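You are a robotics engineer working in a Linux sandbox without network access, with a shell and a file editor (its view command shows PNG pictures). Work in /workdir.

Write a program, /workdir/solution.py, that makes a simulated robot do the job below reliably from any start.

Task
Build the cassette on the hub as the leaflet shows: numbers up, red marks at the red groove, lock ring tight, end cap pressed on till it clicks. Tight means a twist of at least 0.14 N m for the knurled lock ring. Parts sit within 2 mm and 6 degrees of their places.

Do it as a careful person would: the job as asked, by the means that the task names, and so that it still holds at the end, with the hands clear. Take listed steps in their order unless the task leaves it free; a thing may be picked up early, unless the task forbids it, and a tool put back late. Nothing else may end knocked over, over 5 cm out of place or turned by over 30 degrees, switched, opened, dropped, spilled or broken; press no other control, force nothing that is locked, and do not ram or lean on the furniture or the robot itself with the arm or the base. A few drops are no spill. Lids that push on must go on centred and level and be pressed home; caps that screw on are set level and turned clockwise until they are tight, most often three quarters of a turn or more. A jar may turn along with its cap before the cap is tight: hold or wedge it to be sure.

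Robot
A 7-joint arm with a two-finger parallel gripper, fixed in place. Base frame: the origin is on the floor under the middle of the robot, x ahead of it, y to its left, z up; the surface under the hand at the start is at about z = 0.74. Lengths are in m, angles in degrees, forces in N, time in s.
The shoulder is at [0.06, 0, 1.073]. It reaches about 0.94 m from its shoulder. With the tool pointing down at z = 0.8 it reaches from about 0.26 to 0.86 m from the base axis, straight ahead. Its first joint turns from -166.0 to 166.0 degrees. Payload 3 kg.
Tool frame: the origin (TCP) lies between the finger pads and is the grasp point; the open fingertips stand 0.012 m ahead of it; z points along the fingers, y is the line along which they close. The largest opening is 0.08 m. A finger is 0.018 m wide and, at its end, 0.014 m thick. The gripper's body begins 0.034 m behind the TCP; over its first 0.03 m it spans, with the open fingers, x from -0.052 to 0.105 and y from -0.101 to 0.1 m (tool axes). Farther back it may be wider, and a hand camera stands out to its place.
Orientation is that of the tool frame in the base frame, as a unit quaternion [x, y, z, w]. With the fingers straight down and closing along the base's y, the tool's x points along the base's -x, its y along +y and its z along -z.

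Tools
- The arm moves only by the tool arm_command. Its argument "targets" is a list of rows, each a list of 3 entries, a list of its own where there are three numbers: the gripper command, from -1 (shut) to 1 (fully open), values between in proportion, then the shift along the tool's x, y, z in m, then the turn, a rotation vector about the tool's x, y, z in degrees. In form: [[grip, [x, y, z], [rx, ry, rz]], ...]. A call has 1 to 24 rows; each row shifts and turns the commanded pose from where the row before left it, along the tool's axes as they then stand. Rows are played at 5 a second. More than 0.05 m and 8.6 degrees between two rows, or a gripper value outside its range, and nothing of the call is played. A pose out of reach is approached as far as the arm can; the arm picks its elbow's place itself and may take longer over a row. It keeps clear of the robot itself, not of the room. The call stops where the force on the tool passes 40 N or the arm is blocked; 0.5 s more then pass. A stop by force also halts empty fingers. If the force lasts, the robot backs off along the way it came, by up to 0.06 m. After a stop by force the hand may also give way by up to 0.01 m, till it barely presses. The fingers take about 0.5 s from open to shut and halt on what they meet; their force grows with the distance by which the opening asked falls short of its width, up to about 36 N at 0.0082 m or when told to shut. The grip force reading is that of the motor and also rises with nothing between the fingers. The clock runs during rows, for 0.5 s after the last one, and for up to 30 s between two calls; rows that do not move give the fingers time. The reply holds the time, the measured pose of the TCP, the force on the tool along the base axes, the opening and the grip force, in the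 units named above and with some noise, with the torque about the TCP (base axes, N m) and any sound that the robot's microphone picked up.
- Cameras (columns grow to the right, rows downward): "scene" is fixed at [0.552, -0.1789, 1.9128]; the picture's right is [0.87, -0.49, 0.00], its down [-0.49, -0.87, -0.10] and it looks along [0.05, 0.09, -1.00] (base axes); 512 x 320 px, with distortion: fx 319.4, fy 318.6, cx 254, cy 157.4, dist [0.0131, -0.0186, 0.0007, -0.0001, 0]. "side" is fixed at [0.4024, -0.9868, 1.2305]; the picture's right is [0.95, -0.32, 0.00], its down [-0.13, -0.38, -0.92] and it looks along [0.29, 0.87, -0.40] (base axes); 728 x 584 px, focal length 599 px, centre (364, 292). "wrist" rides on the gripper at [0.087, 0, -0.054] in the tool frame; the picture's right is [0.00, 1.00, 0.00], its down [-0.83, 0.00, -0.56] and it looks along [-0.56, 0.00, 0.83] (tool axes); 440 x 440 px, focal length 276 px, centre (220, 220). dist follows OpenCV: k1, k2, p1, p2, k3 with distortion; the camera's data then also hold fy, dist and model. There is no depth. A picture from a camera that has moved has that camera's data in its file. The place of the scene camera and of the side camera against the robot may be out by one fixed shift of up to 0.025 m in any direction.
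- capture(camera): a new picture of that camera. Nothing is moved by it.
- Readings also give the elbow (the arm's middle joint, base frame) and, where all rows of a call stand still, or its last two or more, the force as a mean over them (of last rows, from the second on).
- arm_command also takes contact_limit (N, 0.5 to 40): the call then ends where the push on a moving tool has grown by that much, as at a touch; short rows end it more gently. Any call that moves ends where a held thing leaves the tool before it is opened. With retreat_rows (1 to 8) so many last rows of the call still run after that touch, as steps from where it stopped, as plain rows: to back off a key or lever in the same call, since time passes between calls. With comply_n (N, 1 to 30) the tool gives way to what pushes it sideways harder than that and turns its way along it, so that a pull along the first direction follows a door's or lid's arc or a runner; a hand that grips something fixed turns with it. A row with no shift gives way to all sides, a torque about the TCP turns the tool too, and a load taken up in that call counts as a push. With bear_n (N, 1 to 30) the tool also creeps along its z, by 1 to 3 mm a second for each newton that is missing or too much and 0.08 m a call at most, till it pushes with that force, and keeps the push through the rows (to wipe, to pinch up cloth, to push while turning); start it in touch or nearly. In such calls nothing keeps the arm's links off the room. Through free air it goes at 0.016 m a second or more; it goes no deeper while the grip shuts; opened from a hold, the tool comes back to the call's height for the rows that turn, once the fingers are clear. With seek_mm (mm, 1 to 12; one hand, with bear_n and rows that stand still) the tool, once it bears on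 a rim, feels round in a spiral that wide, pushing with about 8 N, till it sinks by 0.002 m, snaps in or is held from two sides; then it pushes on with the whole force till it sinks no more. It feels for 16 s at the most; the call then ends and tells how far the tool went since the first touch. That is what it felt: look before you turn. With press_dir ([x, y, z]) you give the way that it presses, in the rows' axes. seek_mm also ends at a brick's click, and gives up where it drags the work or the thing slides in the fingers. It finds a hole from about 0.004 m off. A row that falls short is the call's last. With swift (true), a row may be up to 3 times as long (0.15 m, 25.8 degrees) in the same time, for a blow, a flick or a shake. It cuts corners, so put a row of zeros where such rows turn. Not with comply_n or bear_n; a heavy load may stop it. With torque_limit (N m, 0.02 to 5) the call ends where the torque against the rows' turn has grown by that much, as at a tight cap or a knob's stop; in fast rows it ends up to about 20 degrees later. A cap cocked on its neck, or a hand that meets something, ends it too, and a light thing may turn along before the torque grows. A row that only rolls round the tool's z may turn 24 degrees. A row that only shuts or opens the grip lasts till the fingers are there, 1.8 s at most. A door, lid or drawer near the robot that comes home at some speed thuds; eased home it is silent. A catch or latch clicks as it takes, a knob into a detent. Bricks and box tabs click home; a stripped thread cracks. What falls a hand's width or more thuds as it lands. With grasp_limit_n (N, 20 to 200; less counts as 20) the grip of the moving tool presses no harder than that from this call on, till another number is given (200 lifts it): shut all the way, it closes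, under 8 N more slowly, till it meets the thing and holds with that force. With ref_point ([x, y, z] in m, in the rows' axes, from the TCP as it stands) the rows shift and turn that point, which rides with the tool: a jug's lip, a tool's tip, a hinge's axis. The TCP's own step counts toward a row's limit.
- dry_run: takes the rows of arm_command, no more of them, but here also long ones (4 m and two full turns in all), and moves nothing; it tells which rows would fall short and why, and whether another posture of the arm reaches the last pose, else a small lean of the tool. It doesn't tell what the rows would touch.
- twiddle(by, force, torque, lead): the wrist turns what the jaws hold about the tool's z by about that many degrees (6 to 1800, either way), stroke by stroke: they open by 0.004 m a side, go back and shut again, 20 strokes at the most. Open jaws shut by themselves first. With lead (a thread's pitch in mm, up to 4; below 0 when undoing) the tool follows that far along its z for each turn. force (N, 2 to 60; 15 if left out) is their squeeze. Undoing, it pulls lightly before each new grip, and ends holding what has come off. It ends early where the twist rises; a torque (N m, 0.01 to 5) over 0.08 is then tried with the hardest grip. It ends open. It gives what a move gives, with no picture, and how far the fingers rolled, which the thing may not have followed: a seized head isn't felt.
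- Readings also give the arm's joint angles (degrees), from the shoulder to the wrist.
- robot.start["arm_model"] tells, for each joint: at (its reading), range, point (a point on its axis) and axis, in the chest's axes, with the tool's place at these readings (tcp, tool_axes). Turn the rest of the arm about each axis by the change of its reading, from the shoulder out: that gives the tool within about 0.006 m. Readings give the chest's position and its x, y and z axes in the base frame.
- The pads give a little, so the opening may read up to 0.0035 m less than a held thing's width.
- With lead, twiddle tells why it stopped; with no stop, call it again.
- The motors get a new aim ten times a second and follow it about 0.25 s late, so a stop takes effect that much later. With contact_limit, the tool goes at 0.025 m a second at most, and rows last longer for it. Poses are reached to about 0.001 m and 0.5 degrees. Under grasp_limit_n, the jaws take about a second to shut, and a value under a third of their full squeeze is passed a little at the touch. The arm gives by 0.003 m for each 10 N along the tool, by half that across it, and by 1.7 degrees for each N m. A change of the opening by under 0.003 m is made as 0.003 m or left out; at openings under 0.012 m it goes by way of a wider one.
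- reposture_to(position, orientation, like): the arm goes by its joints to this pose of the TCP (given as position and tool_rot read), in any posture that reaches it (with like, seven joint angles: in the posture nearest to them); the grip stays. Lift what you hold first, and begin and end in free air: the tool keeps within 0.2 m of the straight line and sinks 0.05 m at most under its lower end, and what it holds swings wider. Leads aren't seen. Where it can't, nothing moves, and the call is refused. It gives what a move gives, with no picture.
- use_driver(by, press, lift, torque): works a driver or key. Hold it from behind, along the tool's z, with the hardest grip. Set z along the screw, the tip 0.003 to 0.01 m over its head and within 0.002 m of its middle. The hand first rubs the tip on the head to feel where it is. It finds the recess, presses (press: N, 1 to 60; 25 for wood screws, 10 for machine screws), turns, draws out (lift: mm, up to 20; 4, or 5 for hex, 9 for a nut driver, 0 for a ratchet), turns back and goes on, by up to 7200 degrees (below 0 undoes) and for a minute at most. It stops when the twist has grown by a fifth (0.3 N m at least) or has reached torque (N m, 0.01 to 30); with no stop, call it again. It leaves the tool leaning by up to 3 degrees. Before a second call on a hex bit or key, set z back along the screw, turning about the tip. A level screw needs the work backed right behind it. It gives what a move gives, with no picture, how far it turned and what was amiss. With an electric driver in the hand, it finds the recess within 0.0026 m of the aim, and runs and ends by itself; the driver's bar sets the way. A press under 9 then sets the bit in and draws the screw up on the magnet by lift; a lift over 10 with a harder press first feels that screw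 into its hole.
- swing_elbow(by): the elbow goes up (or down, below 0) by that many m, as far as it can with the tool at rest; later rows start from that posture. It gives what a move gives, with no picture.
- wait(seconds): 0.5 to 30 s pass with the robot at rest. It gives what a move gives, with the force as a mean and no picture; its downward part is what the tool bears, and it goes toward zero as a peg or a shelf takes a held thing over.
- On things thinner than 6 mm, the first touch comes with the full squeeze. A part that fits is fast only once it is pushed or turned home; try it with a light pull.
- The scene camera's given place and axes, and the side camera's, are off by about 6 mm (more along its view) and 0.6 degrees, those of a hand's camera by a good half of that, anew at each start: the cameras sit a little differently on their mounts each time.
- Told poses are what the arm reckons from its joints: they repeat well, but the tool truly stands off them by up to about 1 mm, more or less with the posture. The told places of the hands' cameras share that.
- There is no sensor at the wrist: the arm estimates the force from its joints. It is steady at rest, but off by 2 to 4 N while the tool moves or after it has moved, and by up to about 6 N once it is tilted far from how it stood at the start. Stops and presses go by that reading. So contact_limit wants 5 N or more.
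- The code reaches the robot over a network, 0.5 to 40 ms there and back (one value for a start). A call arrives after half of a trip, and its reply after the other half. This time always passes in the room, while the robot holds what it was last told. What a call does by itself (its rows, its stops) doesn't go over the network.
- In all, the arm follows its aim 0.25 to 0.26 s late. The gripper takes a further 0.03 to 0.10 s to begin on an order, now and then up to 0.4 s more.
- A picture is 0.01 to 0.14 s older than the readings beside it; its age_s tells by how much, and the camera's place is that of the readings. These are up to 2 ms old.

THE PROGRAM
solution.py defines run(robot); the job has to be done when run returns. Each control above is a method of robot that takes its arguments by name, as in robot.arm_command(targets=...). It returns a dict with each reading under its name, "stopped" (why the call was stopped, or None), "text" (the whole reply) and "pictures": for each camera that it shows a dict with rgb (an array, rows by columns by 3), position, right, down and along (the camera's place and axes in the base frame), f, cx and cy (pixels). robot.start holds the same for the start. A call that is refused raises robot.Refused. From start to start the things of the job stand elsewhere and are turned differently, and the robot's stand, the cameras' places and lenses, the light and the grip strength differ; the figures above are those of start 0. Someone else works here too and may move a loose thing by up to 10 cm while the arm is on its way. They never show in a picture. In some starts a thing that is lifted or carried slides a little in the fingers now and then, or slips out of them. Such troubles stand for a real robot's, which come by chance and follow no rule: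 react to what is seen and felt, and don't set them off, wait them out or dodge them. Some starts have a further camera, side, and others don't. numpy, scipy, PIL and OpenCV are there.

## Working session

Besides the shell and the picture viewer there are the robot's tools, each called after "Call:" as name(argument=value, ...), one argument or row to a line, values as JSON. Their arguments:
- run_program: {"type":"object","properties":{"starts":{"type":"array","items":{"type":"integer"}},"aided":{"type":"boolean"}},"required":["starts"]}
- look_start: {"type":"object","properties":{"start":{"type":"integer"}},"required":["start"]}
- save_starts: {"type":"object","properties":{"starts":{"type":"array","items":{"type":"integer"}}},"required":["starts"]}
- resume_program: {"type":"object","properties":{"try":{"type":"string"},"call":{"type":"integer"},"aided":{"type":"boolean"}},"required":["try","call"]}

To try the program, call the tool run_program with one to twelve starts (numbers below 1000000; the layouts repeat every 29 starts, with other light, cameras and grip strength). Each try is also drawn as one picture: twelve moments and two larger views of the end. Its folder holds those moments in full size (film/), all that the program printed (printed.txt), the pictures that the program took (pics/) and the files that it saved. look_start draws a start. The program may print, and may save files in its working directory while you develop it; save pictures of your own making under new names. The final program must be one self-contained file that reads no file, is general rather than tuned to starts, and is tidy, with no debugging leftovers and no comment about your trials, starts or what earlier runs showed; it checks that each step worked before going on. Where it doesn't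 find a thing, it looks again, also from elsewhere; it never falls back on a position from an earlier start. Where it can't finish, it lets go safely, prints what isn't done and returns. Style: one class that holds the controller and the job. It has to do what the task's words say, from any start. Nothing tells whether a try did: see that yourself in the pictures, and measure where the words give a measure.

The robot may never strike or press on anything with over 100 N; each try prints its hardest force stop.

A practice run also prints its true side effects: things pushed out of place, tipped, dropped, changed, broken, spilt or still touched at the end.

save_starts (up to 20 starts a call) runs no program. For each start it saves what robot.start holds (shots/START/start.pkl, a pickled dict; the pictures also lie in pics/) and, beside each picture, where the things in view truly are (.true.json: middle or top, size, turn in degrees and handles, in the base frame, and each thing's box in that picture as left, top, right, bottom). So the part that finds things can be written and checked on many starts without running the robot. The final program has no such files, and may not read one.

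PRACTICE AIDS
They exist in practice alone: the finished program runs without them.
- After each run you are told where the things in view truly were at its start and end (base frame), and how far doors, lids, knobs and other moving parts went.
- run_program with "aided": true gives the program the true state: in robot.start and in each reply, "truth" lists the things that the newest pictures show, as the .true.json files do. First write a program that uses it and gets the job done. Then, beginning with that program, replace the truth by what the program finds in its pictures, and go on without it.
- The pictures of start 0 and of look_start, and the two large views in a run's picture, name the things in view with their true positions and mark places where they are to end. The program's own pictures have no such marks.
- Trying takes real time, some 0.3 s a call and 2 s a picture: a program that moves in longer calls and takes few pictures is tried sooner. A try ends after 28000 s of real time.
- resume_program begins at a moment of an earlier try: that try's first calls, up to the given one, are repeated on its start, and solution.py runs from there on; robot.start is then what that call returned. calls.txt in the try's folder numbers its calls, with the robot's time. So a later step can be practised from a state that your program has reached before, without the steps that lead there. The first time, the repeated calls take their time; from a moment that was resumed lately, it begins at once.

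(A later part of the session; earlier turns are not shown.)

```bash
cd /workdir; cat src/a_geo.py src/b_pic.py src/c_out.py
```

```text
"""Builds the 12-32 cassette on its hub, guided by the wrist camera.

Lengths are in millimetres and angles in degrees; poses are 4 x 4 matrices.
A part's frame lies in the middle of its top face, with x towards its red mark.
The hub's frame lies in the middle of the splined body's rim, with x towards the red groove.
"""
from itertools import product
from types import SimpleNamespace as Record

import cv2
import numpy as np
from scipy.spatial.transform import Rotation

X, Y, Z = np.eye(3)
inv = np.linalg.inv
norm = np.linalg.norm


# ---------------------------------------------------------------- poses

def pose_of(rotation, place=(0, 0, 0)):
    pose = np.eye(4)
    pose[:3, :3], pose[:3, 3] = rotation, place
    return pose


def shift(x=0.0, y=0.0, z=0.0):
    return pose_of(np.eye(3), (x, y, z))


def turn(axis, angle=1.0):
    """A turn about an axis; without an angle, the axis is a rotation vector in degrees."""
    return pose_of(cv2.Rodrigues(np.radians(np.multiply(axis, angle), dtype=float))[0])


def turn_vector(pose):
    return Rotation.from_matrix(pose[:3, :3]).as_rotvec(degrees=True)


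def apply(pose, points):
    return np.asarray(points, float) @ pose[:3, :3].T + pose[:3, 3]


def heading(vector):
    return np.degrees(np.arctan2(vector[1], vector[0]))


def lean(pose):
    """How far the pose's z stands from upright."""
    return np.degrees(np.arccos(min(pose[2, 2], 1.0)))


def wrap(angle):
    return (angle + 180) % 360 - 180


def level(place, yaw=0.0):
    return shift(*place) @ turn(Z, yaw)


def at_height(pose, z):
    return shift(z=z - pose[2, 3]) @ pose


def hand(yaw, pitch):
    """Fingers down; the hand leans by pitch towards yaw, and the camera stands on the other side."""
    return turn(Z, yaw) @ turn(Y, 180 + pitch)


def between(start, goal, step, step_angle):
    """Poses along the straight way from start to goal, the goal included."""
    way, swing = goal[:3, 3] - start[:3, 3], turn_vector(inv(start) @ goal)
    count = int(max(1, np.ceil(norm(way) / step), np.ceil(norm(swing) / step_angle)))
    return [shift(*way * share) @ start @ turn(swing, share) for share in np.arange(1, count + 1) / count]


# ---------------------------------------------------------------- pictures

CAMERA_MOUNT = shift(86.6, 0, -54.2) @ turn(Y, -34.22) @ turn(Z, 90)

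# One finger in the tool's axes, with y counted from its pad: the blocks that hide the view, and its clear edges.
FINGER_BLOCKS = [np.array([[x, y, z] for x in (-10, 10) for y in (-1.5, 15.5) for z in (-7, 12.5)]),
                 np.array([[x, y, z] for x in (-11, 11) for y, z in ((7, -5), (17, -5), (8, -34), (35, -34))])]
FINGER_EDGES = np.array([[8.8, 2.0, 9.6, 9.14, 13.0, 9.71], [8.7, 9.24, 8.51, 8.9, 9.2, -3.95],
                         [8.63, 14.39, 8.44, 8.98, 14.35, -4.01], [7.99, 7.93, -5.64, -6.5, 7.92, -5.61],
                         [-8.27, 6.49, -5.53, -8.04, 0.82, -5.5], [8.96, 16.38, -6.78, 9.91, 22.78, -17.88],
                         [9.17, 8.59, -7.15, 9.98, 16.43, -20.4], [-9.22, 8.7, -7.12, -9.62, 13.9, -16.44]])


def make_picture(shot, tool, opening, mount=CAMERA_MOUNT):
    """A wrist picture, placed by the tool's reading and the camera's calibrated mount."""
    tones = cv2.GaussianBlur(np.sqrt(shot['rgb'].astype(np.float32)), (0, 0), 0.7)
    picture = Record(tones=tones, opening=opening, tool=tool, camera=tool @ mount, focal=shot['f'],
                     centre=np.array([shot['cx'], shot['cy']]), white=np.percentile(tones, 99.5))
    free = np.zeros(tones.shape[:2], np.uint8)
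    free[3:-3, 3:-3] = 1
    for side in (1, -1):
        for block in FINGER_BLOCKS:
            corners = project(picture, apply(tool, (block + Y * opening / 2) * [1, side, 1]))
            cv2.fillConvexPoly(free, cv2.convexHull(corners.round().astype(np.int32)), 0)
    picture.free = free
    return picture


def project(picture, points):
    seen = apply(inv(picture.camera), points)
    return seen[..., :2] / np.maximum(seen[..., 2:], 1) * picture.focal + picture.centre


def on_plane(picture, pixel, z):
    """The point at height z that a pixel shows."""
    ray = picture.camera[:3, :3] @ [*(np.asarray(pixel) - picture.centre) / picture.focal, 1]
    return picture.camera[:3, 3] + ray * (z - picture.camera[2, 3]) / ray[2]


def middle_of(picture, z):
    """The level plane at height z, from the point in the middle of the picture."""
    return level(on_plane(picture, picture.centre, z))


def sample(image, pixels, mode=cv2.INTER_LINEAR):
    grid = pixels.reshape(-1, pixels.shape[-2], 2).astype(np.float32)
    return cv2.remap(image, grid, None, mode).reshape(pixels.shape[:-1] + image.shape[2:])


def in_sight(picture, pixels):
    return sample(picture.free, pixels, cv2.INTER_NEAREST) > 0


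def grain_of(tones):
    """For each pixel, twice the direction of its edge as a vector that is long where the edge is clear."""
    dx, dy = (cv2.Sobel(tones, cv2.CV_32F, *order, scale=1 / 8) for order in ((1, 0), (0, 1)))
    xx, xy, yy = (cv2.GaussianBlur((a * b).sum(2), (0, 0), 0.6) for a, b in ((dx, dx), (dx, dy), (dy, dy)))
    return np.dstack([xx - yy, 2 * xy]) / (xx + yy + 0.15)[..., None]


def outline_pixels(picture, outline, poses):
    """Where an outline shows at one or many poses, and its normals there."""
    rotation, place = np.swapaxes(poses[..., :3, :3], -1, -2), poses[..., None, :3, 3]
    points = outline[:, :3] @ rotation + place
    pixels = project(picture, points)
    along = project(picture, points + 0.1 * outline[:, 3:] @ rotation) - pixels
    along /= norm(along, axis=-1, keepdims=True) + 1e-9
    return points, pixels, along[..., ::-1] * [1, -1]


def agreement(picture, outline, poses):
    """How well the picture's edges run along an outline at each pose: 0 by chance, 1 at best."""
    if not hasattr(picture, 'grain'):
        picture.grain = grain_of(picture.tones)
    _, pixels, normals = outline_pixels(picture, outline, np.asarray(poses))
    grain, seen = sample(picture.grain, pixels), in_sight(picture, pixels)
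    nx, ny = normals[..., 0], normals[..., 1]
    match = grain[..., 0] * (nx * nx - ny * ny) + grain[..., 1] * 2 * nx * ny
    return (match * seen).sum(-1) / np.maximum(seen.sum(-1), 0.5 * len(outline))


def agreements(picture, outline, poses):
    return np.concatenate([agreement(picture, outline, poses[i:i + 1000]) for i in range(0, len(poses), 1000)])


def best_pose(picture, outline, poses):
    poses = np.reshape(poses, (-1, 4, 4))
    return poses[agreements(picture, outline, poses).argmax()]


def around(pose, reach, step):
    """The pose shifted over a level grid."""
    steps = np.arange(-reach, reach + step / 2, step)
    return np.array([shift(x, y) for x in steps for y in steps]) @ pose


def nearest_edges(picture, pixels, normals, window):
    """The distance along each normal to the likeliest edge within the window, and its weight."""
    steps = np.arange(-window - 1, window + 1.01, 0.5)
    profile = sample(picture.tones, pixels[:, None] + normals[:, None] * steps[:, None], cv2.INTER_CUBIC)
    slope = norm(profile[:, 2:] - profile[:, :-2], axis=2)
    before, here, after, steps = slope[:, :-2], slope[:, 1:-1], slope[:, 2:], steps[2:-2]
    merit = here * (here >= after) * (here > before) * np.exp(-0.5 * (steps / window) ** 2)
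    pick = np.arange(len(pixels)), merit.argmax(1)
    bend = np.minimum(before[pick] - 2 * here[pick] + after[pick], -1e-6)
    found = (merit[pick] > 0.3) & in_sight(picture, pixels)
    distance = steps[pick[1]] + 0.25 * (before[pick] - after[pick]) / bend
    return distance * found, np.minimum(here[pick], 1) * found


def fit(views, pose, play, windows=(3, 2, 1.5)):
    """Refines a pose on the edges of (picture, outline) pairs.

    play says how far it may be off along, and about, its own axes.
    """
    start, change = pose, np.zeros(6)
    axes = np.kron(np.eye(2), pose[:3, :3])
    stiffness = axes @ np.diag(0.5 / np.square(play)) @ axes.T
    scale = np.array([1, 1, 1, *np.radians([1, 1, 1])])
    for window in windows:
        slopes, gaps, weights = [], [], []
        for picture, outline in views:
            points, pixels, normals = outline_pixels(picture, outline, pose)
            gap, weight = nearest_edges(picture, pixels, normals, window)
            slope = np.stack([((project(picture, points + 0.1 * axis) - pixels) * normals).sum(1) * 10
                              for axis in (X, Y, Z)], 1)
            slopes.append(np.hstack([slope, np.cross(points - pose[:3, 3], slope)]) * scale)
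            gaps.append(gap)
            weights.append(weight)
        slope, gap, weight = np.vstack(slopes), np.concatenate(gaps), np.concatenate(weights) ** 2
        gap = gap + slope @ change
        for softness in (2, 1, 0.6, 0.4, 0.4, 0.4):
            trust = weight / (1 + ((gap - slope @ change) / softness) ** 2)
            change = np.linalg.solve(slope.T * trust @ slope + stiffness, slope.T * trust @ gap)
        pose = pose_of(turn(change[3:])[:3, :3] @ start[:3, :3], start[:3, 3] + change[:3])
    return pose


# ---------------------------------------------------------------- outlines: rows of a point and the edge's direction

def circle(radius, z=0.0, count=40, angles=None):
    a = np.radians(np.linspace(0, 360, count, endpoint=False) if angles is None else angles)
    return np.stack([radius * np.cos(a), radius * np.sin(a), 0 * a + z, -np.sin(a), np.cos(a), 0 * a], 1)


def segment(start, end, count):
    way = np.subtract(end, start)
    return np.hstack([np.linspace(start, end, count), np.tile(way / norm(way), (count, 1))])


def turned(outline, angles):
    """Copies of an outline, turned about z by each of the angles."""
    return np.vstack([apply(turn(Z, a), np.reshape(outline, (-1, 3))).reshape(-1, 6) for a in angles])


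def windows_outline(inner, outer, half_spoke):
    """The six windows between the spokes."""
    count = int((outer - inner) / 4) + 1
    sides = [segment((inner + 1.6, y, 0), (outer - 2, y, 0), count) for y in (half_spoke, -half_spoke)]
    arcs = [circle(inner, angles=(22, 30, 38)), circle(outer, angles=np.linspace(14, 46, 6))]
    return turned(np.vstack(sides + arcs), range(0, 360, 60))


def teeth_outline(teeth, tip):
    tooth = [[tip, 0, 0, 0, 1, 0], [tip - 1, 1.85, 0, -0.91, 0.41, 0], [tip - 1, -1.85, 0, 0.91, 0.41, 0],
             [tip - 4, 3.35, 0, -0.9, 0.44, 0], [tip - 4, -3.35, 0, 0.9, 0.44, 0],
             *circle(tip - 5.6, angles=[180 / teeth])]
    return turned(np.array(tooth), 90 + 360 * np.arange(teeth) / teeth)


def fingers_outline(opening):
    finger = np.vstack([segment(edge[:3], edge[3:], 6) for edge in FINGER_EDGES])
    finger[:, 1] += opening / 2
    return np.vstack([finger, finger * [1, -1, 1, 1, -1, 1]])


def crossing(outline, eye, z):
    """Where the lines from an outline's points to the eye pass the height z."""
    points = outline[:, :3]
    return (points + (eye - points) * ((z - points[:, 2]) / (eye[2] - points[:, 2]))[:, None])[:, :2]


def past_body(outline, eye, depth):
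    """Which points of a part that sits so deep on the hub are not hidden by the splined body."""
    return np.all([norm(crossing(outline, eye, z), axis=1) > 16.6 for z in np.linspace(0.1, depth, 6)], 0)


def flanks(radius, low, high, eye):
    """The two straight edges that an upright cylinder shows to an eye beside it."""
    if norm(eye[:2]) < 2.5 * radius:
        return np.zeros((0, 6))
    spread = np.degrees(np.arccos(radius / norm(eye[:2])))
    return turned(segment((radius, 0, low), (radius, 0, high), int((high - low) / 2) + 2),
                  heading(eye) + np.array([spread, -spread]))


def tube_outline(outer, inner, height, eye):
    """The edges of a tube under z = 0; of a low one only those that stand against the background."""
    near, far = (0, -height) if eye[2] > -height / 2 else (-height, 0)
    rim, bore = circle(outer, far), circle(inner, far)
    wall_shows, bore_shows = rim[:, :2] @ eye[:2] > outer ** 2, bore[:, :2] @ eye[:2] < inner ** 2
    edges = [rim[wall_shows], bore[bore_shows & (norm(crossing(bore, eye, near), axis=1) < inner)]]
    if height < 5:
        return np.vstack(edges + [circle(outer, near)[~wall_shows], circle(inner, near)[~bore_shows]])
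    return np.vstack([edges[0], circle(outer, near), circle(inner, near), flanks(outer, 1 - height, -1, eye)])


def hub_outline(picture, hub, part=None):
    """What shows of the hub's rim, shoulder and axle; through the bore alone where a part is over them."""
    eye = apply(inv(hub), picture.camera[:3, 3])
    low = np.vstack([circle(14.65, 0, 48), circle(16.15, 0, 48), circle(9.05, 2.2, 32)])
    for radius, z in [(9.7, 2.6)] + [(7.7, z) for z in np.linspace(2.8, 14.5, 8)]:
        low = low[(low[:, 2] > z - 0.5) | (norm(crossing(low, eye, z), axis=1) > radius)]
    chamfer = circle(7.3, 13.1, 24)
    edges = np.vstack([low, circle(6.05, 14.8, 24), chamfer[norm(crossing(chamfer, eye, 14.8), axis=1) > 6.7],
                       flanks(7.3, 5, 12.5, eye)])
    if part is not None:
        middle = apply(inv(hub), part[:3, 3])
        for z in (middle[2], middle[2] - 2):
            edges = edges[(edges[:, 2] > z + 1) | (norm(crossing(edges, eye, z) - middle[:2], axis=1) < 16)]
    return edges


# ---------------------------------------------------------------- colours, from tones that are roots of the pixel values

def redness(tones):
    return (tones[..., 0] - tones[..., 1:].max(-1)) / (tones.mean(-1) + 2)


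def blueness(tones):
    return (tones[..., 2] - tones[..., :2].max(-1)) / (tones.mean(-1) + 2)


def yellowness(tones):
    return (tones[..., :2].min(-1) - tones[..., 2]) / (tones.mean(-1) + 2)


def tones_at(picture, pose, points):
    return sample(picture.tones, project(picture, apply(pose, points)))
```

```bash
cd /workdir; cat src/d_parts.py src/e_find.py src/f_arm.py src/z_dbg.py
```

```text
# ---------------------------------------------------------------- the parts

TABLE = 740.0           # nominal heights; every one is measured again before it is used
BOARD = TABLE + 10
ON_PEG = TABLE + 26
HUB_RIM = TABLE + 149.5
LOW_CORNER = np.array([-9.0, 0, 12])  # of a fingertip, when the hand leans


def leaning_grip(angle, reach, depth, pitch=30):
    """A tool pose in a part's frame that dips the fingertips' low corners under its top face.

    Held so, a part can be set on the hub with the fingers clear of the stack, and the camera looks down its bore.
    """
    return turn(Z, angle) @ shift(reach, 0, -depth) @ hand(0, pitch) @ shift(*-LOW_CORNER)


def depth_of(grip):
    return -apply(grip, [LOW_CORNER, LOW_CORNER * [-1, 1, 1]])[:, 2].min()


def rim_grips(angles, thickness=1.8):
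    """(drawback, tool pose) across a flat part, which lies as near the middle of the pads as each depth allows."""
    grips = []
    for pitch, drawback in ((30, 0), (43, 0.3), (5, 1.2), (57, 1.5), (70, 2)):
        sin, cos = np.sin(np.radians(pitch)), np.cos(np.radians(pitch))
        for depth in (13, 11, 7.2, 6.2, thickness + 0.7) if drawback < 1 else (6.2, thickness + 0.7):
            up = depth - 1
            reach = max(1, min((9 - up * sin) / cos, (up * cos - min(2.3, 0.6 * up)) / sin))
            grips += [(drawback + 18 / (depth + 3), leaning_grip(angle, reach, depth, pitch)) for angle in angles]
    return grips


def spoke_grips(inner, depth):
    """(drawback, tool pose) that pinch a spoke outside this radius: deep, or down to what the part lies on."""
    kinds = [(0, depth * np.sqrt(3), depth, 30), (1.5, 6, 2.5, 30), (1.5, 6, 2.5, 43)]
    return [(drawback, leaning_grip(angle, inner + out, *rest))
            for drawback, out, *rest in kinds for angle in range(0, 360, 60)]


def side_grips(depth):
    """(drawback, tool pose) with the pads' ends on both sides of a tall round part; the first is upright."""
    kinds = [(0, depth, 0)] + [(1.5, min(depth, 5), pitch) for pitch in (-10, -20, 15, 30, 42)]
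    return [(drawback, shift(z=-down) @ hand(angle, pitch) @ shift(z=-8.5))
            for drawback, down, pitch in kinds for angle in range(0, 360, 15)]


def make_part(name, radius, rim, **traits):
    """width: what the jaws read when they hold it; opening, squeeze: what is asked of them before and then."""
    usual = dict(outline=rim, tube=None, teeth=0, round=False, count=1, thickness=1.8, lies_at=ON_PEG, pinched=False,
                 band=radius - 2, colour=lambda band, beside: True, least=0.45, slack=1.5, slide=None)
    part = Record(name=name, radius=radius, rim=rim, **{**usual, **traits})
    part.squeeze = traits.get('squeeze', max(part.width - 7, 0))
    return part


def sprocket(teeth, **traits):
    tip = 6.35 / np.sin(np.pi / teeth) + 2.1
    rim = teeth_outline(teeth, tip)
    outline = np.vstack([rim, windows_outline(21.9, tip - 11.8, 3.8)]) if teeth >= 18 else rim
    return make_part(f'{teeth}T sprocket', tip, rim, outline=outline, teeth=teeth, **traits)


def by_spoke(inner, depth):
    return dict(grips=spoke_grips(inner, depth), width=6, opening=13, pinched=True, squeeze=0)


def round_part(name, outer, inner, height, **traits):
    return make_part(name, outer, np.vstack([circle(outer), circle(inner)]), round=True, tube=(outer, inner, height),
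                     band=(outer + inner) / 2, least=0.55, **{'thickness': height, **traits})


GUARD = make_part('spoke guard', 70.5, circle(70.5, 0, 60), **{**by_spoke(29.6, 6), 'width': 10.6, 'opening': 19},
                  outline=np.vstack([circle(70.5, 0, 60), windows_outline(28.3, 51.3, 6.2)]))
SHIM = round_part('gold shim', 21.4, 17.6, 1.8, width=41.8, opening=52, grips=rim_grips(range(0, 360, 20)),
                  colour=lambda band, beside: yellowness(band) > 0.17 and redness(band) < 0.25)
SPACER = round_part('spacer', 21.45, 17.6, 2.25, width=41.2, opening=52, count=7,
                    grips=rim_grips(range(0, 360, 20), 2.25),
                    colour=lambda band, beside: (band.mean() < 0.75 * beside and np.ptp(band) < 0.36 * band.mean()
                                                 and yellowness(band) < 0.17 and blueness(band) < 0.1))
SPROCKETS = [sprocket(32, **by_spoke(23.4, 8)), sprocket(29, **by_spoke(23.4, 7)), sprocket(26, **by_spoke(23.3, 5.5)),
             sprocket(23, **by_spoke(22.7, 3.5)),
             sprocket(20, width=6, opening=10, pinched=True, squeeze=0, slack=0.6, slide=(1, 0, -0.6),
                      grips=[(0, leaning_grip(angle, 23, 2, 40)) for angle in range(0, 360, 60)]),
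             sprocket(18, width=73.6, opening=80, grips=rim_grips(range(15, 360, 30))),
             sprocket(16, width=66.2, opening=78, grips=rim_grips(range(10, 360, 20))),
             sprocket(14, width=58.1, opening=70, grips=rim_grips(range(10, 360, 20))),
             sprocket(12, width=50.4, opening=62, grips=rim_grips(range(10, 360, 20), 3), thickness=4.1,
                      lies_at=ON_PEG + 2.3)]
LOCK_RING = round_part('lock ring', 19.7, 10.95, 7.3, width=37.1, opening=50, thickness=13.6, lies_at=TABLE + 13.6,
                       grips=side_grips(3.5), colour=lambda band, beside: blueness(band) > 0.12)
END_CAP = round_part('end cap', 10, 7.4, 20.5, width=19.2, opening=34, lies_at=TABLE + 20.5,
                     grips=side_grips(6.5), colour=lambda band, beside: redness(band) > 0.18)
HUB = make_part('hub', 16.2, np.vstack([circle(16.15), circle(14.65), circle(9.05)]), round=True, count=8, width=0)


def release_height(part):
    """Where its top face stands over the hub's rim when the splines have taken it."""
    return 1.0 if part.thickness > 4 else -2.2


def leaflet():
    """The parts in their order, each with the height of its top face over the hub's rim."""
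    steps, top = [(GUARD, -38.8), (SHIM, -35.8)], -35.8
    stack = [part for each in SPROCKETS[:-2] for part in (each, SPACER)] + SPROCKETS[-2:]
    for part in stack:
        top += part.thickness
        steps.append((part, top))
    return steps + [(LOCK_RING, 9.3), (END_CAP, 23.2)]


# ---------------------------------------------------------------- finding things

def calibrate(pictures):
    """The camera's true mount, from where the fingers show in pictures with different openings."""
    views = [(Record(**{**vars(p), 'camera': CAMERA_MOUNT, 'free': np.pad(p.free[6:-6, 6:-6] | 1, 6)}),
              fingers_outline(p.opening)) for p in pictures]
    tries = CAMERA_MOUNT @ np.concatenate([around(shift(z=z), 10, 0.8) for z in range(-20, 21, 2)]) @ inv(CAMERA_MOUNT)
    scores = np.mean([agreements(picture, outline, tries) for picture, outline in views], 0)
    fingers = fit(views, tries[scores.argmax()], (5, 5, 5, 0.1, 0.1, 0.1))
    return inv(fingers) @ CAMERA_MOUNT, np.mean([agreement(*view, fingers) for view in views])


def edges_of(part, pose, picture):
    """The outline that a part shows in a picture."""
    if part.tube is None:
        return part.outline
    return tube_outline(*part.tube, apply(inv(pose), picture.camera[:3, 3]))


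def refine(pictures, part, pose, play, windows=(3, 2, 1.5)):
    return fit([(picture, edges_of(part, pose, picture)) for picture in pictures], pose, play, windows)


def match(pictures, part, pose):
    return np.mean([agreement(picture, edges_of(part, pose, picture), pose) for picture in pictures])


def candidates(picture, part, plane, reach, count, finest=0.8):
    """(score, pose) where the part's rim matches best on a pose's xy plane, within reach of its origin."""
    scale = max(0.8, finest, (picture.camera - plane)[2, 3] / picture.focal * 0.8)
    steps = np.arange(-reach - part.radius, reach + part.radius, scale)
    grid = np.dstack(np.broadcast_arrays(steps[None], steps[:, None], 0))
    pixels = project(picture, apply(plane, grid))
    grain = grain_of(sample(picture.tones, pixels)) * in_sight(picture, pixels)[..., None]
    half = int(part.radius / scale) + 2
    yaws = np.arange(8) * 45 / part.teeth if part.teeth else [0]
    scores = []
    for yaw in yaws:
        rim = turned(part.rim, [yaw])
        column, row = (rim[:, :2] / scale + half).round().astype(int).T
        kernel = np.zeros((2 * half + 1, 2 * half + 1, 2), np.float32)
        np.add.at(kernel, (row, column), np.stack([rim[:, 4] ** 2 - rim[:, 3] ** 2, -2 * rim[:, 3] * rim[:, 4]], 1))
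        scores.append(sum(cv2.filter2D(grain[..., i], -1, kernel[..., i], borderType=cv2.BORDER_CONSTANT)
                          for i in (0, 1)) / len(rim))
    best = np.max(scores, 0) * (norm(grid, axis=2) < reach)
    peaks = np.argwhere((best == cv2.dilate(best, np.ones((11, 11)))) & (best > 0.12))
    peaks = sorted(map(tuple, peaks), key=lambda peak: -best[peak])[:count]
    return [(best[peak], plane @ level(grid[peak], yaws[np.argmax([score[peak] for score in scores])]))
            for peak in peaks]


def mark_redness(picture, pose):
    """How red the place of a sprocket's mark shows."""
    return redness(tones_at(picture, pose, [[r, y, 0] for r in (19.3, 20.3) for y in (-0.5, 0.5)])).mean()


def shows_mark(picture, part, pose):
    return max(mark_redness(picture, pose @ turn(Z, 360 * tooth / part.teeth)) for tooth in range(part.teeth)) > 0.22


def turn_to_mark(picture, part, pose):
    """Among the turns that map the rim onto itself, the one that also fits the spokes and the red mark."""
    angles = np.arange(part.teeth) * 360 / part.teeth if part.teeth else np.arange(0, 60, 1.5)
    poses = np.array([pose @ turn(Z, angle) for angle in angles])
    scores = agreement(picture, part.outline, poses)
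    if part.teeth:
        scores += 3 * np.array([mark_redness(picture, each) for each in poses])
    return poses[scores.argmax()]


def has_colour(picture, part, pose, shown=slice(None)):
    if part is HUB:
        return np.mean(blueness(tones_at(picture, pose, circle(42, TABLE + 8 - HUB_RIM)[:, :3])) > 0.04) > 0.45
    band, inside, outside = (np.median(tones_at(picture, pose, circle(radius)[shown, :3]), 0)
                             for radius in (part.band, part.band - 7, part.radius + 4))
    return part.colour(band, max(inside.mean(), outside.mean(), 0.78 * picture.white))


def find(picture, part, plane, reach):
    """Every sighting of the part lying on a pose's xy plane, within reach of its origin; the best first."""
    found = []
    for _, pose in candidates(picture, part, plane, reach, part.count * 2 + 4):
        pose = fit([(picture, part.rim)], pose, (3, 3, 1, 0.01, 0.01, 3), (2, 1.5))
        if not part.round:
            pose = turn_to_mark(picture, part, pose)
        pose = refine([picture], part, pose, (2, 2, 1, 0.01, 0.01, 2), (1.5,))
        score = match([picture], part, pose)
        if score > part.least and has_colour(picture, part, pose):
            found.append(Record(part=part, pose=pose, score=score, picture=picture, upturned=False))
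    return sorted(found, key=lambda seen: -seen.score)


def tilted(part, place):
    """Planes through a place at the tilts that a fallen part may have; closer together for a large part."""
    step = min(9, 430 / part.radius)
    return [shift(*place) @ turn((i, j, 0), step) for i in range(-6, 7) for j in range(-6, 7)
            if np.hypot(i, j) * step < 41]


def hunches(picture, part, planes, reach, count):
    """Rough poses that a fallen part may have on or near the planes, the likeliest first."""
    poses, pixels = [], []
    found = [each for plane in planes for each in candidates(picture, part, plane, reach, count)]
    for score, pose in sorted(found, key=lambda each: -each[0]):
        pixel = project(picture, pose[:3, 3])
        if score > (0.36 if part.round else 0.3) and all(norm(pixel - other) > 7 for other in pixels):
            poses.append(fit([(picture, part.rim)], pose, (3, 3, 5, 8, 8, 3)))
            pixels.append(pixel)
    return poses[:count]


def settle(pictures, part, place):
    """The part's pose near a place, at any tilt, from close pictures taken from different sides."""
    poses, play = [], (3, 3, 4, 8, 8, 3)
    for picture in pictures:
        ray = (place - picture.camera[:3, 3]) / (place - picture.camera[:3, 3])[2]
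        found = [each for z in (-7, 7) for plane in tilted(part, place + ray * z)
                 for each in candidates(picture, part, plane, 14, 1, part.radius / 42)]
        for _, pose in sorted(found, key=lambda each: -each[0])[:4]:
            pose = fit([(picture, part.rim)], pose, play, (4, 3, 2))
            pose = refine([picture], part, pose if part.round else turn_to_mark(picture, part, pose), play)
            poses.append(refine(pictures, part, pose, play, (5, 4, 3, 2, 1.5)))
    return max(poses, key=lambda pose: match(pictures, part, pose), default=level(place))


def sort_out(sightings, apart=22):
    """Gives each place to the part that matches it best, the best first."""
    kept = []
    for seen in sorted(sightings, key=lambda seen: -seen.score - 0.3 * (not seen.part.round)):
        if all(norm(seen.pose[:2, 3] - other.pose[:2, 3]) > apart for other in kept):
            kept.append(seen)
    return kept


def hub_in(picture, hub, part=None, reach=1.8):
    """The hub as this picture places it: the arm's own errors differ a little from posture to posture."""
    hub = best_pose(picture, hub_outline(picture, hub, part), around(hub, reach, 0.3))
    return fit([(picture, hub_outline(picture, hub, part))], hub, (2, 2, 0.05, 0.01, 0.01, 0.01), (1.5, 1, 1))


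def shows_seated(picture, part, hub, top):
    """Whether the part shows level and centred on the hub, at the height of its seat."""
    seat = (hub_in(picture, hub) if top < 0 else hub) @ shift(z=top)
    eye, outline = apply(inv(seat), picture.camera[:3, 3]), edges_of(part, seat, picture)
    shown = slice(None)
    if top < 0 and part.round:
        shown = past_body(circle(part.band), eye, -top)
        if shown.sum() < 16 or part is SPACER and mark_redness(picture, seat @ shift(z=-part.thickness)) > 0.28:
            return False
        outline = outline[past_body(outline, eye, -top) & (norm(outline[:, :2], axis=1) > part.band)]
    tries = [around(seat @ turn(Z, angle), 1.2, 0.3) for angle in (range(0, 60, 2) if part is GUARD else [0])]
    pose = fit([(picture, outline)], best_pose(picture, outline, tries), (1.5, 1.5, 1 if part.round else 4, 0.5, 0.5, 2))
    off, score = (inv(seat) @ pose)[:3, 3], agreement(picture, outline, pose)
    print('    seat', off.round(1), turn_vector(inv(seat) @ pose).round(1), 'sc %.2f' % score, has_colour(picture, part, pose, shown))  #D
    centred = norm(off[:2]) < (1.6 if top < 1 else 2.6) and -3.5 < off[2] < 2.2
    return score > (0.42 if part.round else 0.36) and centred and has_colour(picture, part, pose, shown)


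def groove_angle(picture, hub):
    """The heading of the red groove on the side of the splined body that faces the camera, and how red it is."""
    angles = heading(picture.camera[:3, 3] - hub[:3, 3]) + np.arange(-70, 70.1, 0.5)
    wall = np.array([circle(16.3, z, angles=angles)[:, :3] for z in np.arange(-30, -4)]) + hub[:3, 3]
    red = np.median(redness(sample(picture.tones, project(picture, wall))), 0)
    groove = (red > (red.max() + np.median(red)) / 2) & (abs(angles - angles[red.argmax()]) < 30)
    return angles[groove].mean(), red.max() - np.median(red)


def hue_of(tones):
    return tones / (tones.mean(-1, keepdims=True) + 1e-3)


def bare(picture, points, table_hue):
    """Which of the points show as bare table."""
    pixels = project(picture, points)
    return (norm(hue_of(sample(picture.tones, pixels)) - table_hue, axis=-1) < 0.11) & in_sight(picture, pixels)


# ---------------------------------------------------------------- the arm's reach and the hand's bulk

def box(xs, ys, zs):
    axes = [np.linspace(low, high, int((high - low) / 14) + 2) for low, high in (xs, ys, zs)]
    return np.stack(np.meshgrid(*axes), -1).reshape(-1, 3)


HAND_BODY = np.vstack([box((-22, 22), (-102, 102), (-65, -34)), box((-32, 32), (-102, 102), (-100, -65)),
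                       box((-52, -30), (-25, 25), (-85, -45)), box((30, 80), (-6, 6), (-90, -75)),
                       apply(CAMERA_MOUNT, box((-13, 13), (-13, 13), (-28, -2))),
                       box((-32, 32), (-92, 92), (-135, -100)),
                       *[circle(radius, z)[:, :3] for radius, z in ((48, -100), (48, -125), (55, -150), (75, -185))]])
FINGER = np.vstack([box((-9, 9), (0, 14), (-5, 12)), FINGER_BLOCKS[1]])
HUB_BULK = [(36, -115), (28, -40), (16.4, 0), (9.7, 2.6), (7.5, 15)]  # cylinders: radius, and top over the rim


def fingers(*openings):
    return np.vstack([(FINGER + Y * opening / 2) * [1, side, 1] for opening in openings for side in (1, -1)])


def clearance(points, obstacles):
    """The least gap between points and upright cylinders, which are given as rows of x, y, radius and top."""
    beside = norm(points[:, None, :2] - obstacles[:, :2], axis=2) - obstacles[:, 2]
    return np.maximum(beside, points[:, 2:] - obstacles[:, 3]).min()


def forward(arm, joints):
    """The tool's pose at these joint angles, and its Jacobian (metres and radians)."""
    pose, axes, points = np.eye(4), [], []
    for axis, point, change in zip(arm.axes, arm.points, joints - arm.at):
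        axes.append(pose[:3, :3] @ axis)
        points.append(apply(pose, point))
        joint = turn(axis, change)
        joint[:3, 3] = point - joint[:3, :3] @ point
        pose = pose @ joint
    tool = pose @ arm.tool
    return tool, np.vstack([np.cross(axes, (tool[:3, 3] - points) / 1000).T, np.transpose(axes)])


def posture(arm, tool):
    """(strain, joint angles) of the easiest elbow-up posture for a tool pose; the strain is infinite out of reach."""
    azimuth = heading(tool[:3, 3] - arm.points[0])
    roll = azimuth - heading(-tool[:3, 0])
    low, high = arm.range.T
    best = np.inf, None
    for twist, bend in ((0, 50), (0, -20), (70, 25), (-70, 25)):
        joints = np.array([azimuth, 30, 0, 105, twist, bend, roll - 0.8 * twist])
        for _ in range(30):
            now, jacobian = forward(arm, joints)
            error = np.r_[(tool - now)[:3, 3] / 1000, np.radians(turn_vector(tool @ inv(now)))]
            if norm(error) < 3e-4:
                break
            jacobian[:, 2] = 0
            step = np.degrees(jacobian.T @ np.linalg.solve(jacobian @ jacobian.T + 1e-4 * np.eye(6), error))
            joints = joints + step * min(1, 20 / abs(step).max())
        else:
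            continue
        joints = wrap(joints - (low + high) / 2) + (low + high) / 2
        room = np.minimum(joints - low, high - joints)
        room[3] = min(room[3], joints[3] - 25)
        strain = (np.maximum(0, 1 - np.r_[room / 30, abs(joints[5]) / 25]) ** 2).sum() + 0.2 * (joints[4] / 90) ** 2
        if room.min() > 3 and strain < best[0]:
            best = strain, joints
    return best


import pickle as _pk, sys as _sys, builtins as _b
_log = open('log.txt', 'w')
def print(*a, **k):
    _b.print(*a, **k, file=_log); _log.flush()
    if str(a[0]).startswith(('Stopped', 'The cassette')): _b.print(*a)
np.set_printoptions(suppress=True, linewidth=200)
_n = [0]
def _shoot(self):
    rep = self.robot.capture(camera='wrist')
    f = _sys._getframe(1)
    while f.f_code.co_name in ('look', 'look_at'): f = f.f_back
    name = 'c%03d_%02d_%s' % (_n[0], self.done, f.f_code.co_name); _n[0] += 1
    _pk.dump(dict(shot=rep['pictures']['wrist'], opening=self.opening, tool=self.tool, mount=self.mount, hub=self.hub, truth=rep.get('truth'), joints=self.reply['joint angles']), open(name + '.pkl', 'wb'))
    print('      [%s]' % name[:4], end='')
    return rep['pictures']['wrist'], self.tool, self.opening
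CassetteBuilder.shoot = _shoot
```

```bash
cd /workdir; sed -n 455,480p src/g_job.py; cat mk.py res.py inj.sh src/inject.txt cases.txt ev.py; cat exp1.txt | head -60
```

```text
    def turn_over(self, seen, misses):
        """Swings an upturned sprocket well past upright, low over a free spot, and lets it down on its other face."""
        spot = self.free_spot(seen)
        if not self.take(seen, misses):
            return
        ways = [[shift(*spot + Z * 135) @ hand(yaw, pitch) for pitch in (40, -5, -50)]
                + [self.lowest(shift(*spot) @ hand(yaw, -90))] for yaw in range(0, 360, 15)]
        way = min(ways, key=lambda way: self.awkwardness(*way))
        print('    FLIP', way[-1][:3, 3].round(), 'yaw %.0f cost %.1f' % (heading(-way[0][:3, 0]), self.awkwardness(*way)))  #D
        if self.travel(way[0]) and self.move(*way, step=20):
            self.jaws(min(seen.part.opening + 10, 80))
            self.move(shift(z=50) @ self.aim @ shift(z=-40), step=15)
            self.move(at_height(way[1], TRAVEL))
        elif self.load:
            self.set_aside(spot)

    def way_out(self, seen):
        """A short level shift that takes a part away from the hub and past other things, into the open."""
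        middle, disc = seen.pose[:3, 3], circle(seen.part.radius + 4, 0, 24)[:, :3]
        obstacles = self.obstacles([peg for peg in self.pegs if norm(peg - middle[:2]) > 20])
        obstacles = obstacles[(obstacles[:, 3] > middle[2] - 8) & (obstacles[:, 3] < HUB_RIM - 60)]

        def crowding(way):
            points = np.vstack([middle + way * share + disc for share in (0.3, 0.6, 1)])
            hits = (norm(points[:, None, :2] - obstacles[:, :2], axis=2) < obstacles[:, 2]).any(1)
            steps = ~bare(seen.picture, points * [1, 1, 0] + Z * TABLE, self.table_hue)
import sys,glob,re
final=len(sys.argv)>1 and sys.argv[1]=='final'
s=''.join(open(f).read() for f in sorted(glob.glob('/workdir/src/[a-y]_*.py')))
if final:
    s=''.join(l for l in s.splitlines(True) if not l.rstrip().endswith('#D')).replace('Refused as e:','Refused:')
else: 
    open('/workdir/lib.py','w').write(s); s+=open('/workdir/src/z_dbg.py').read()
open('/workdir/solution.py','w').write(s); compile(s,'s','exec'); print(len(s.splitlines()),'lines')
# res.py RUN_startN:picture ... : debug solution that resumes from the state at those pictures (only that step, plus N more)
import sys,glob,re,os,pickle,subprocess
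more=int(os.environ.get('MORE',0))
subprocess.run(['python3','mk.py'])
from dbg import *
import json
S={}
for a in sys.argv[1:]:
    run,i=a.split(':'); i=int(i); start=int(run.split('start')[1])
    f=glob.glob(f'runs/{run}/c{i:03d}_*.pkl')[0]; d=pickle.load(open(f,'rb')); done=int(f.split('/')[-1].split('_')[1])
    calls=[l.split() for l in open(f'runs/{run}/calls.txt')]; call=[int(c[0]) for c in calls if c[3]=='capture'][i]
    cache=f'tmp/state_{run}_{i}.pkl'
    if not os.path.exists(cache):
        class R: start=load(start%29)
        b=CassetteBuilder(R); b.hub=d['hub']; b.mount=d['mount']
        ps=[pic(run,k) for k in range(3)]; ps=[make_picture(p.d['shot'],p.tool,p.opening,b.mount) for p in ps]
        b.table_hue=np.median([hue_of(p.tones[:300]) for p in ps],(0,1,2)); b.take_stock(ps)
        log=open(f'runs/{run}/log.txt').read(); log=log[:log.index('[c%03d]'%i)]
        hov=[np.array(list(map(float,m.split()))) for m in re.findall(r'hover \[(.*?)\]',log)]
        keep=[s for s in b.sightings if s.part.lies_at<ON_PEG or all(norm(h[:2]-s.pose[:2,3])>15 for h in hov)]
        pre=log.split('\n* ')[0]
        for s in keep:
            if s.part.lies_at<ON_PEG:
                z=[np.array(list(map(float,m.split()))) for m in re.findall(r'INSPECT.*?-> \[(.*?)\]',pre)]
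                z=[q for q in z if abs(q[2]-s.part.lies_at)<3.4]
                if z: s.pose=level(z[-1])
        m=re.findall(r'(?:LOST [^\[]*|INSPECT.*?-> )\[(.*?)\]',log); last=np.array(list(map(float,m[-1].split())))
        pickle.dump(dict(hub=b.hub.tolist(),mount=b.mount.tolist(),hue=b.table_hue.tolist(),pegs=[p.tolist() for p in b.pegs],done=done,last=last.tolist(),
            sight=[(s.part.name,s.pose.tolist()) for s in keep],model=json.loads(json.dumps(R.start['arm_model'],default=lambda x:x.tolist())),tool=d['tool'][:3,3].tolist()),open(cache,'wb'))
    S[a]=pickle.load(open(cache,'rb')); print(run,'call',call-1,'done',done)
open('solution.py','a').write('''
STATES = %r
def run(robot):
    S = min(STATES.values(), key=lambda s: norm(np.array(s['tool']) - 1000 * np.array(robot.start['position'])))
    robot.start['arm_model'] = S['model']
    b = CassetteBuilder(robot)
    P = {p.name: p for p, _ in b.steps}
    b.hub, b.mount, b.table_hue, b.pegs, b.done, b.last_at, b.rounds = np.array(S['hub']), np.array(S['mount']), np.array(S['hue']), [np.array(p) for p in S['pegs']], S['done'], np.array(S['last']), 1
    b.sightings = [Record(part=P[n], pose=np.array(p), score=1, picture=None, upturned=False) for n, p in S['sight']]
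    b.asked = b.opening
    try:
        for part, top in b.steps[b.done:b.done + 1 + %d]:
            print('*', part.name, b.reply['clock'])
            (b.screw_on if part is LOCK_RING else b.press_on if part is END_CAP else b.stack)(part, top)
            b.done, b.last_at = b.done + 1, None
        print('The cassette step is done')
    except RuntimeError as e: print('Stopped', e)
    b.move(at_height(b.aim, max(b.aim[2, 3], TRAVEL + 40)))
''' % (S,more))
#!/bin/sh
# usage: inj.sh seed 'rate lambda' 'when list'
cd /workdir && python3 mk.py && printf '\nSEED = %s\nRATE = lambda part: %s\nWHEN = %s\n' "$1" "$2" "$3" >> solution.py && cat src/inject.txt >> solution.py && python3 -c "compile(open('solution.py').read(),'s','exec')"


# practice only: let parts fall at random moments of their carry
_rng = np.random.default_rng(SEED)
_plan = {}
def _due(self):
    if not self.load: return False
    key = (self.done, self.load.part.name)
    if key not in _plan:
        _plan[key] = int(_rng.choice(WHEN)) if _rng.random() < RATE(self.load.part) else -1
    _plan[key] -= 1
    return _plan[key] == -1 and not _plan.__setitem__(key, -5)
def _drop(self):
    part = self.load.part
    c = (self.tool @ self.load.pose)[:3, 3]
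    v = _rng.normal(size=2) * (0.5 if c[2] < 935 and self.from_hub(c) < 30 else 2.5 if c[2] < 800 else 6)
    way = (self.aim[:3, :3].T @ np.r_[v, 0]).round(1)
    print('    INJECT', part.name, c.round(), v.round(1))
    g = min(1.0, (part.width + 4) / 40 - 1)
    self.robot.arm_command(targets=[[float(np.clip(self.asked / 40 - 1, -1, 1)), (way / 1000).tolist(), [0, 0, 0]]] + [[g, (way / 1000).tolist(), [0, 0, 0]]] * 2 + [[g, [0, 0, 0], [0, 0, 0]]] * 2)
    self.aim = self.aim @ shift(*3 * way)
    self.play([[[0, 0, 0], [0, 0, 0]]] * 3)
_move, _hop = CassetteBuilder.move, CassetteBuilder.hop
def _mv(self, *goals, **k):
    if len(goals) == 1 and _due(self):
        _move(self, between(self.aim, goals[0], norm((goals[0] - self.aim)[:3, 3]) / 9.99 + 1e-3, 90)[:int(_rng.integers(1, 10))][-1], **k)
        if self.load: _drop(self)
        return self.load is not None
    return _move(self, *goals, **k)
def _hp(self, goal, joints):
    if _due(self):
        j = np.array(self.reply['joint angles']); j = j + (joints - j) * _rng.uniform(0.1, 0.95)
        via = forward(self.arm, j)[0]
        _hop(self, at_height(via, max(via[2, 3], TRAVEL)), j)
        if self.load: _drop(self)
        return False
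    return _hop(self, goal, joints)
CassetteBuilder.move, CassetteBuilder.hop = _mv, _hp
_run = run
def run(robot):
    global _rng
    _rng = np.random.default_rng([SEED, int(robot.start['pictures']['wrist']['rgb'].sum())])
    _run(robot)
038_start104:157 038_start102:156 036_start107:122 036_start111:115 035_start25:134 035_start26:262 035_start15:44 036_start100:91
import re,sys,glob
# one line per part that had trouble
for f in sorted(sum([glob.glob(f'runs/{a}*/log.txt') for a in sys.argv[1].split(',')],[])):
    last=int(sys.argv[2]) if len(sys.argv)>2 else 99
    blocks=re.split(r'^\* ',open(f).read(),flags=re.M); out=[]
    for b in blocks:
        L=b.splitlines(); ev=[]; trouble=False
        for l in L[1:]:
            c=re.findall(r'\[c(\d+)\]',l); c='c%d '%int(c[-1]) if c else ''; t=re.sub(r'\s*\[c\d+\]','',l).strip(); t=re.sub(r'\s+',' ',t).replace('[ ','[').replace('. ',' ').replace('.]',']')
            if t.startswith('INJECT'): ev.append('INJ'+re.search(r'\[.*?\]',t)[0]); trouble=True
            elif t.startswith('LOST') and not (ev and ev[-1].startswith('INJ')): ev.append('LOST'+re.search(r'\[.*?\]',t)[0]); trouble=True
            elif t.startswith('INSPECT') and trouble: e=c+'I'+t.split('->')[1].replace('lean ','l').replace('sc ','').replace(' True','').replace(' False','!'); ev.append(e)
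            elif re.match('NOGRIP|NOTON|PUSH|PUTBACK|BLOCKED|not at|mark d|take f|no post|REFUSED|STAND|FLIP|DRAG',t): ev.append(c+t[:22].replace(' sprocket','')); trouble=True
            elif t.startswith('grip') and trouble: m=re.search(r'depth (\S+).*pitch (\d+)',t); ev.append('d%sp%s'%(m[1],m[2]) if m else 'g')
            elif t.startswith('STOP') and not re.search('changed by as much|left the tool|twist at',t): ev.append(t[:60]); trouble=True
            elif t.startswith('Stopped'): ev.append('== '+t.split('.')[0][:45]); trouble=True
        dd=[]
        for e in ev:
            if not any(re.sub(r'[-\d.]','',e)==re.sub(r'[-\d.]','',x) for x in dd[-4:-2]) or len(dd)<7 or e.startswith('=='): dd.append(e)
        if trouble: out.append(f'{f[5:-8]} {L[0][:16].split()[0]}: '+' | '.join(dd[:14]+[x for x in dd[14:] if x.startswith('==')]))
    print('\n'.join(out[-last:]))

def run(robot):
    b = CassetteBuilder(robot)
    b.get_bearings()
    spots = [(390, y) for y in (-330, -180, 130, 280, -480, 0)]
    for part, spot in zip([SPACER, SPROCKETS[-1], SPROCKETS[4], SPROCKETS[0], SPROCKETS[5], GUARD], spots):
        print('*', part.name, b.reply['clock'])
        spot = np.r_[spot, TABLE]
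        b.last_at = None
        if not b.take(b.locate(part), []): continue
        b.set_aside(spot)
        for flip in (72, 72, 85, 0):
            seen = b.search(part, b.last_at)
            if not seen: print('   not found'); break
            print('   mark %.2f' % mark_redness(seen.picture, seen.pose), [ (t['name'], t['centre'], t.get('tilt')) for t in b.reply.get('truth', []) if norm(1000 * np.array(t['centre'][:2]) - seen.pose[:2, 3]) < 20])
            pose = seen.pose
            yaw = b.azimuth(pose[:3, 3]) + 100
            grip = leaning_grip(yaw - heading(pose[:3, 0]), 0, 2.5, 43)
            b.jaws(0)
            if not (b.travel(pose @ grip) and b.move(shift(z=8) @ pose @ grip, step=20)): print('  no way'); break
            pic = b.look()
            pose = refine([pic], part, pose, (2, 2, 1, 0.01, 0.01, 2))
            b.land(pose @ grip, 1.0)
            b.jaws(15)
            print('   op %.1f' % b.opening, b.reply['finger_force'], b.reply['ft_force'])
            held = inv(b.tool) @ pose
            b.rise(8, step=2); b.rise(25, step=15)
            pic = b.look()
            p = refine([pic], part, pic.tool @ held, (3, 3, 3, 4, 4, 3), (5, 4, 3, 2, 1.5))
            print('   lifted op %.1f' % b.opening, (inv(pic.tool @ held) @ p)[:3, 3].round(1), turn_vector(inv(pic.tool @ held) @ p).round(1), 'sc %.2f' % match([pic], part, p))
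            if flip:
                goal = shift(*spot + Z * 100) @ hand(yaw, -flip)
                ok = b.travel(shift(*spot + Z * 260) @ hand(yaw, 43)) and b.travel(goal)
                print('   turned', ok, 'op %.1f' % b.opening)
                b.look()
                b.move(shift(z=25) @ goal, step=25); b.move(goal, step=4, contact_limit=8)
                print('   at', b.tool[:3, 3].round(), 'op %.1f' % b.opening, np.round(b.reply['joint angles']))
            else:
                b.move(shift(z=12) @ pose @ grip, step=20); b.move(shift(z=1) @ pose @ grip, step=2, contact_limit=6)
            b.jaws(0)
            b.look()
            b.move(shift(z=60) @ b.aim @ shift(z=-50), step=15)
            b.last_at = spot
        b.jaws(80)
    b.move(at_height(b.aim, 1050))
```

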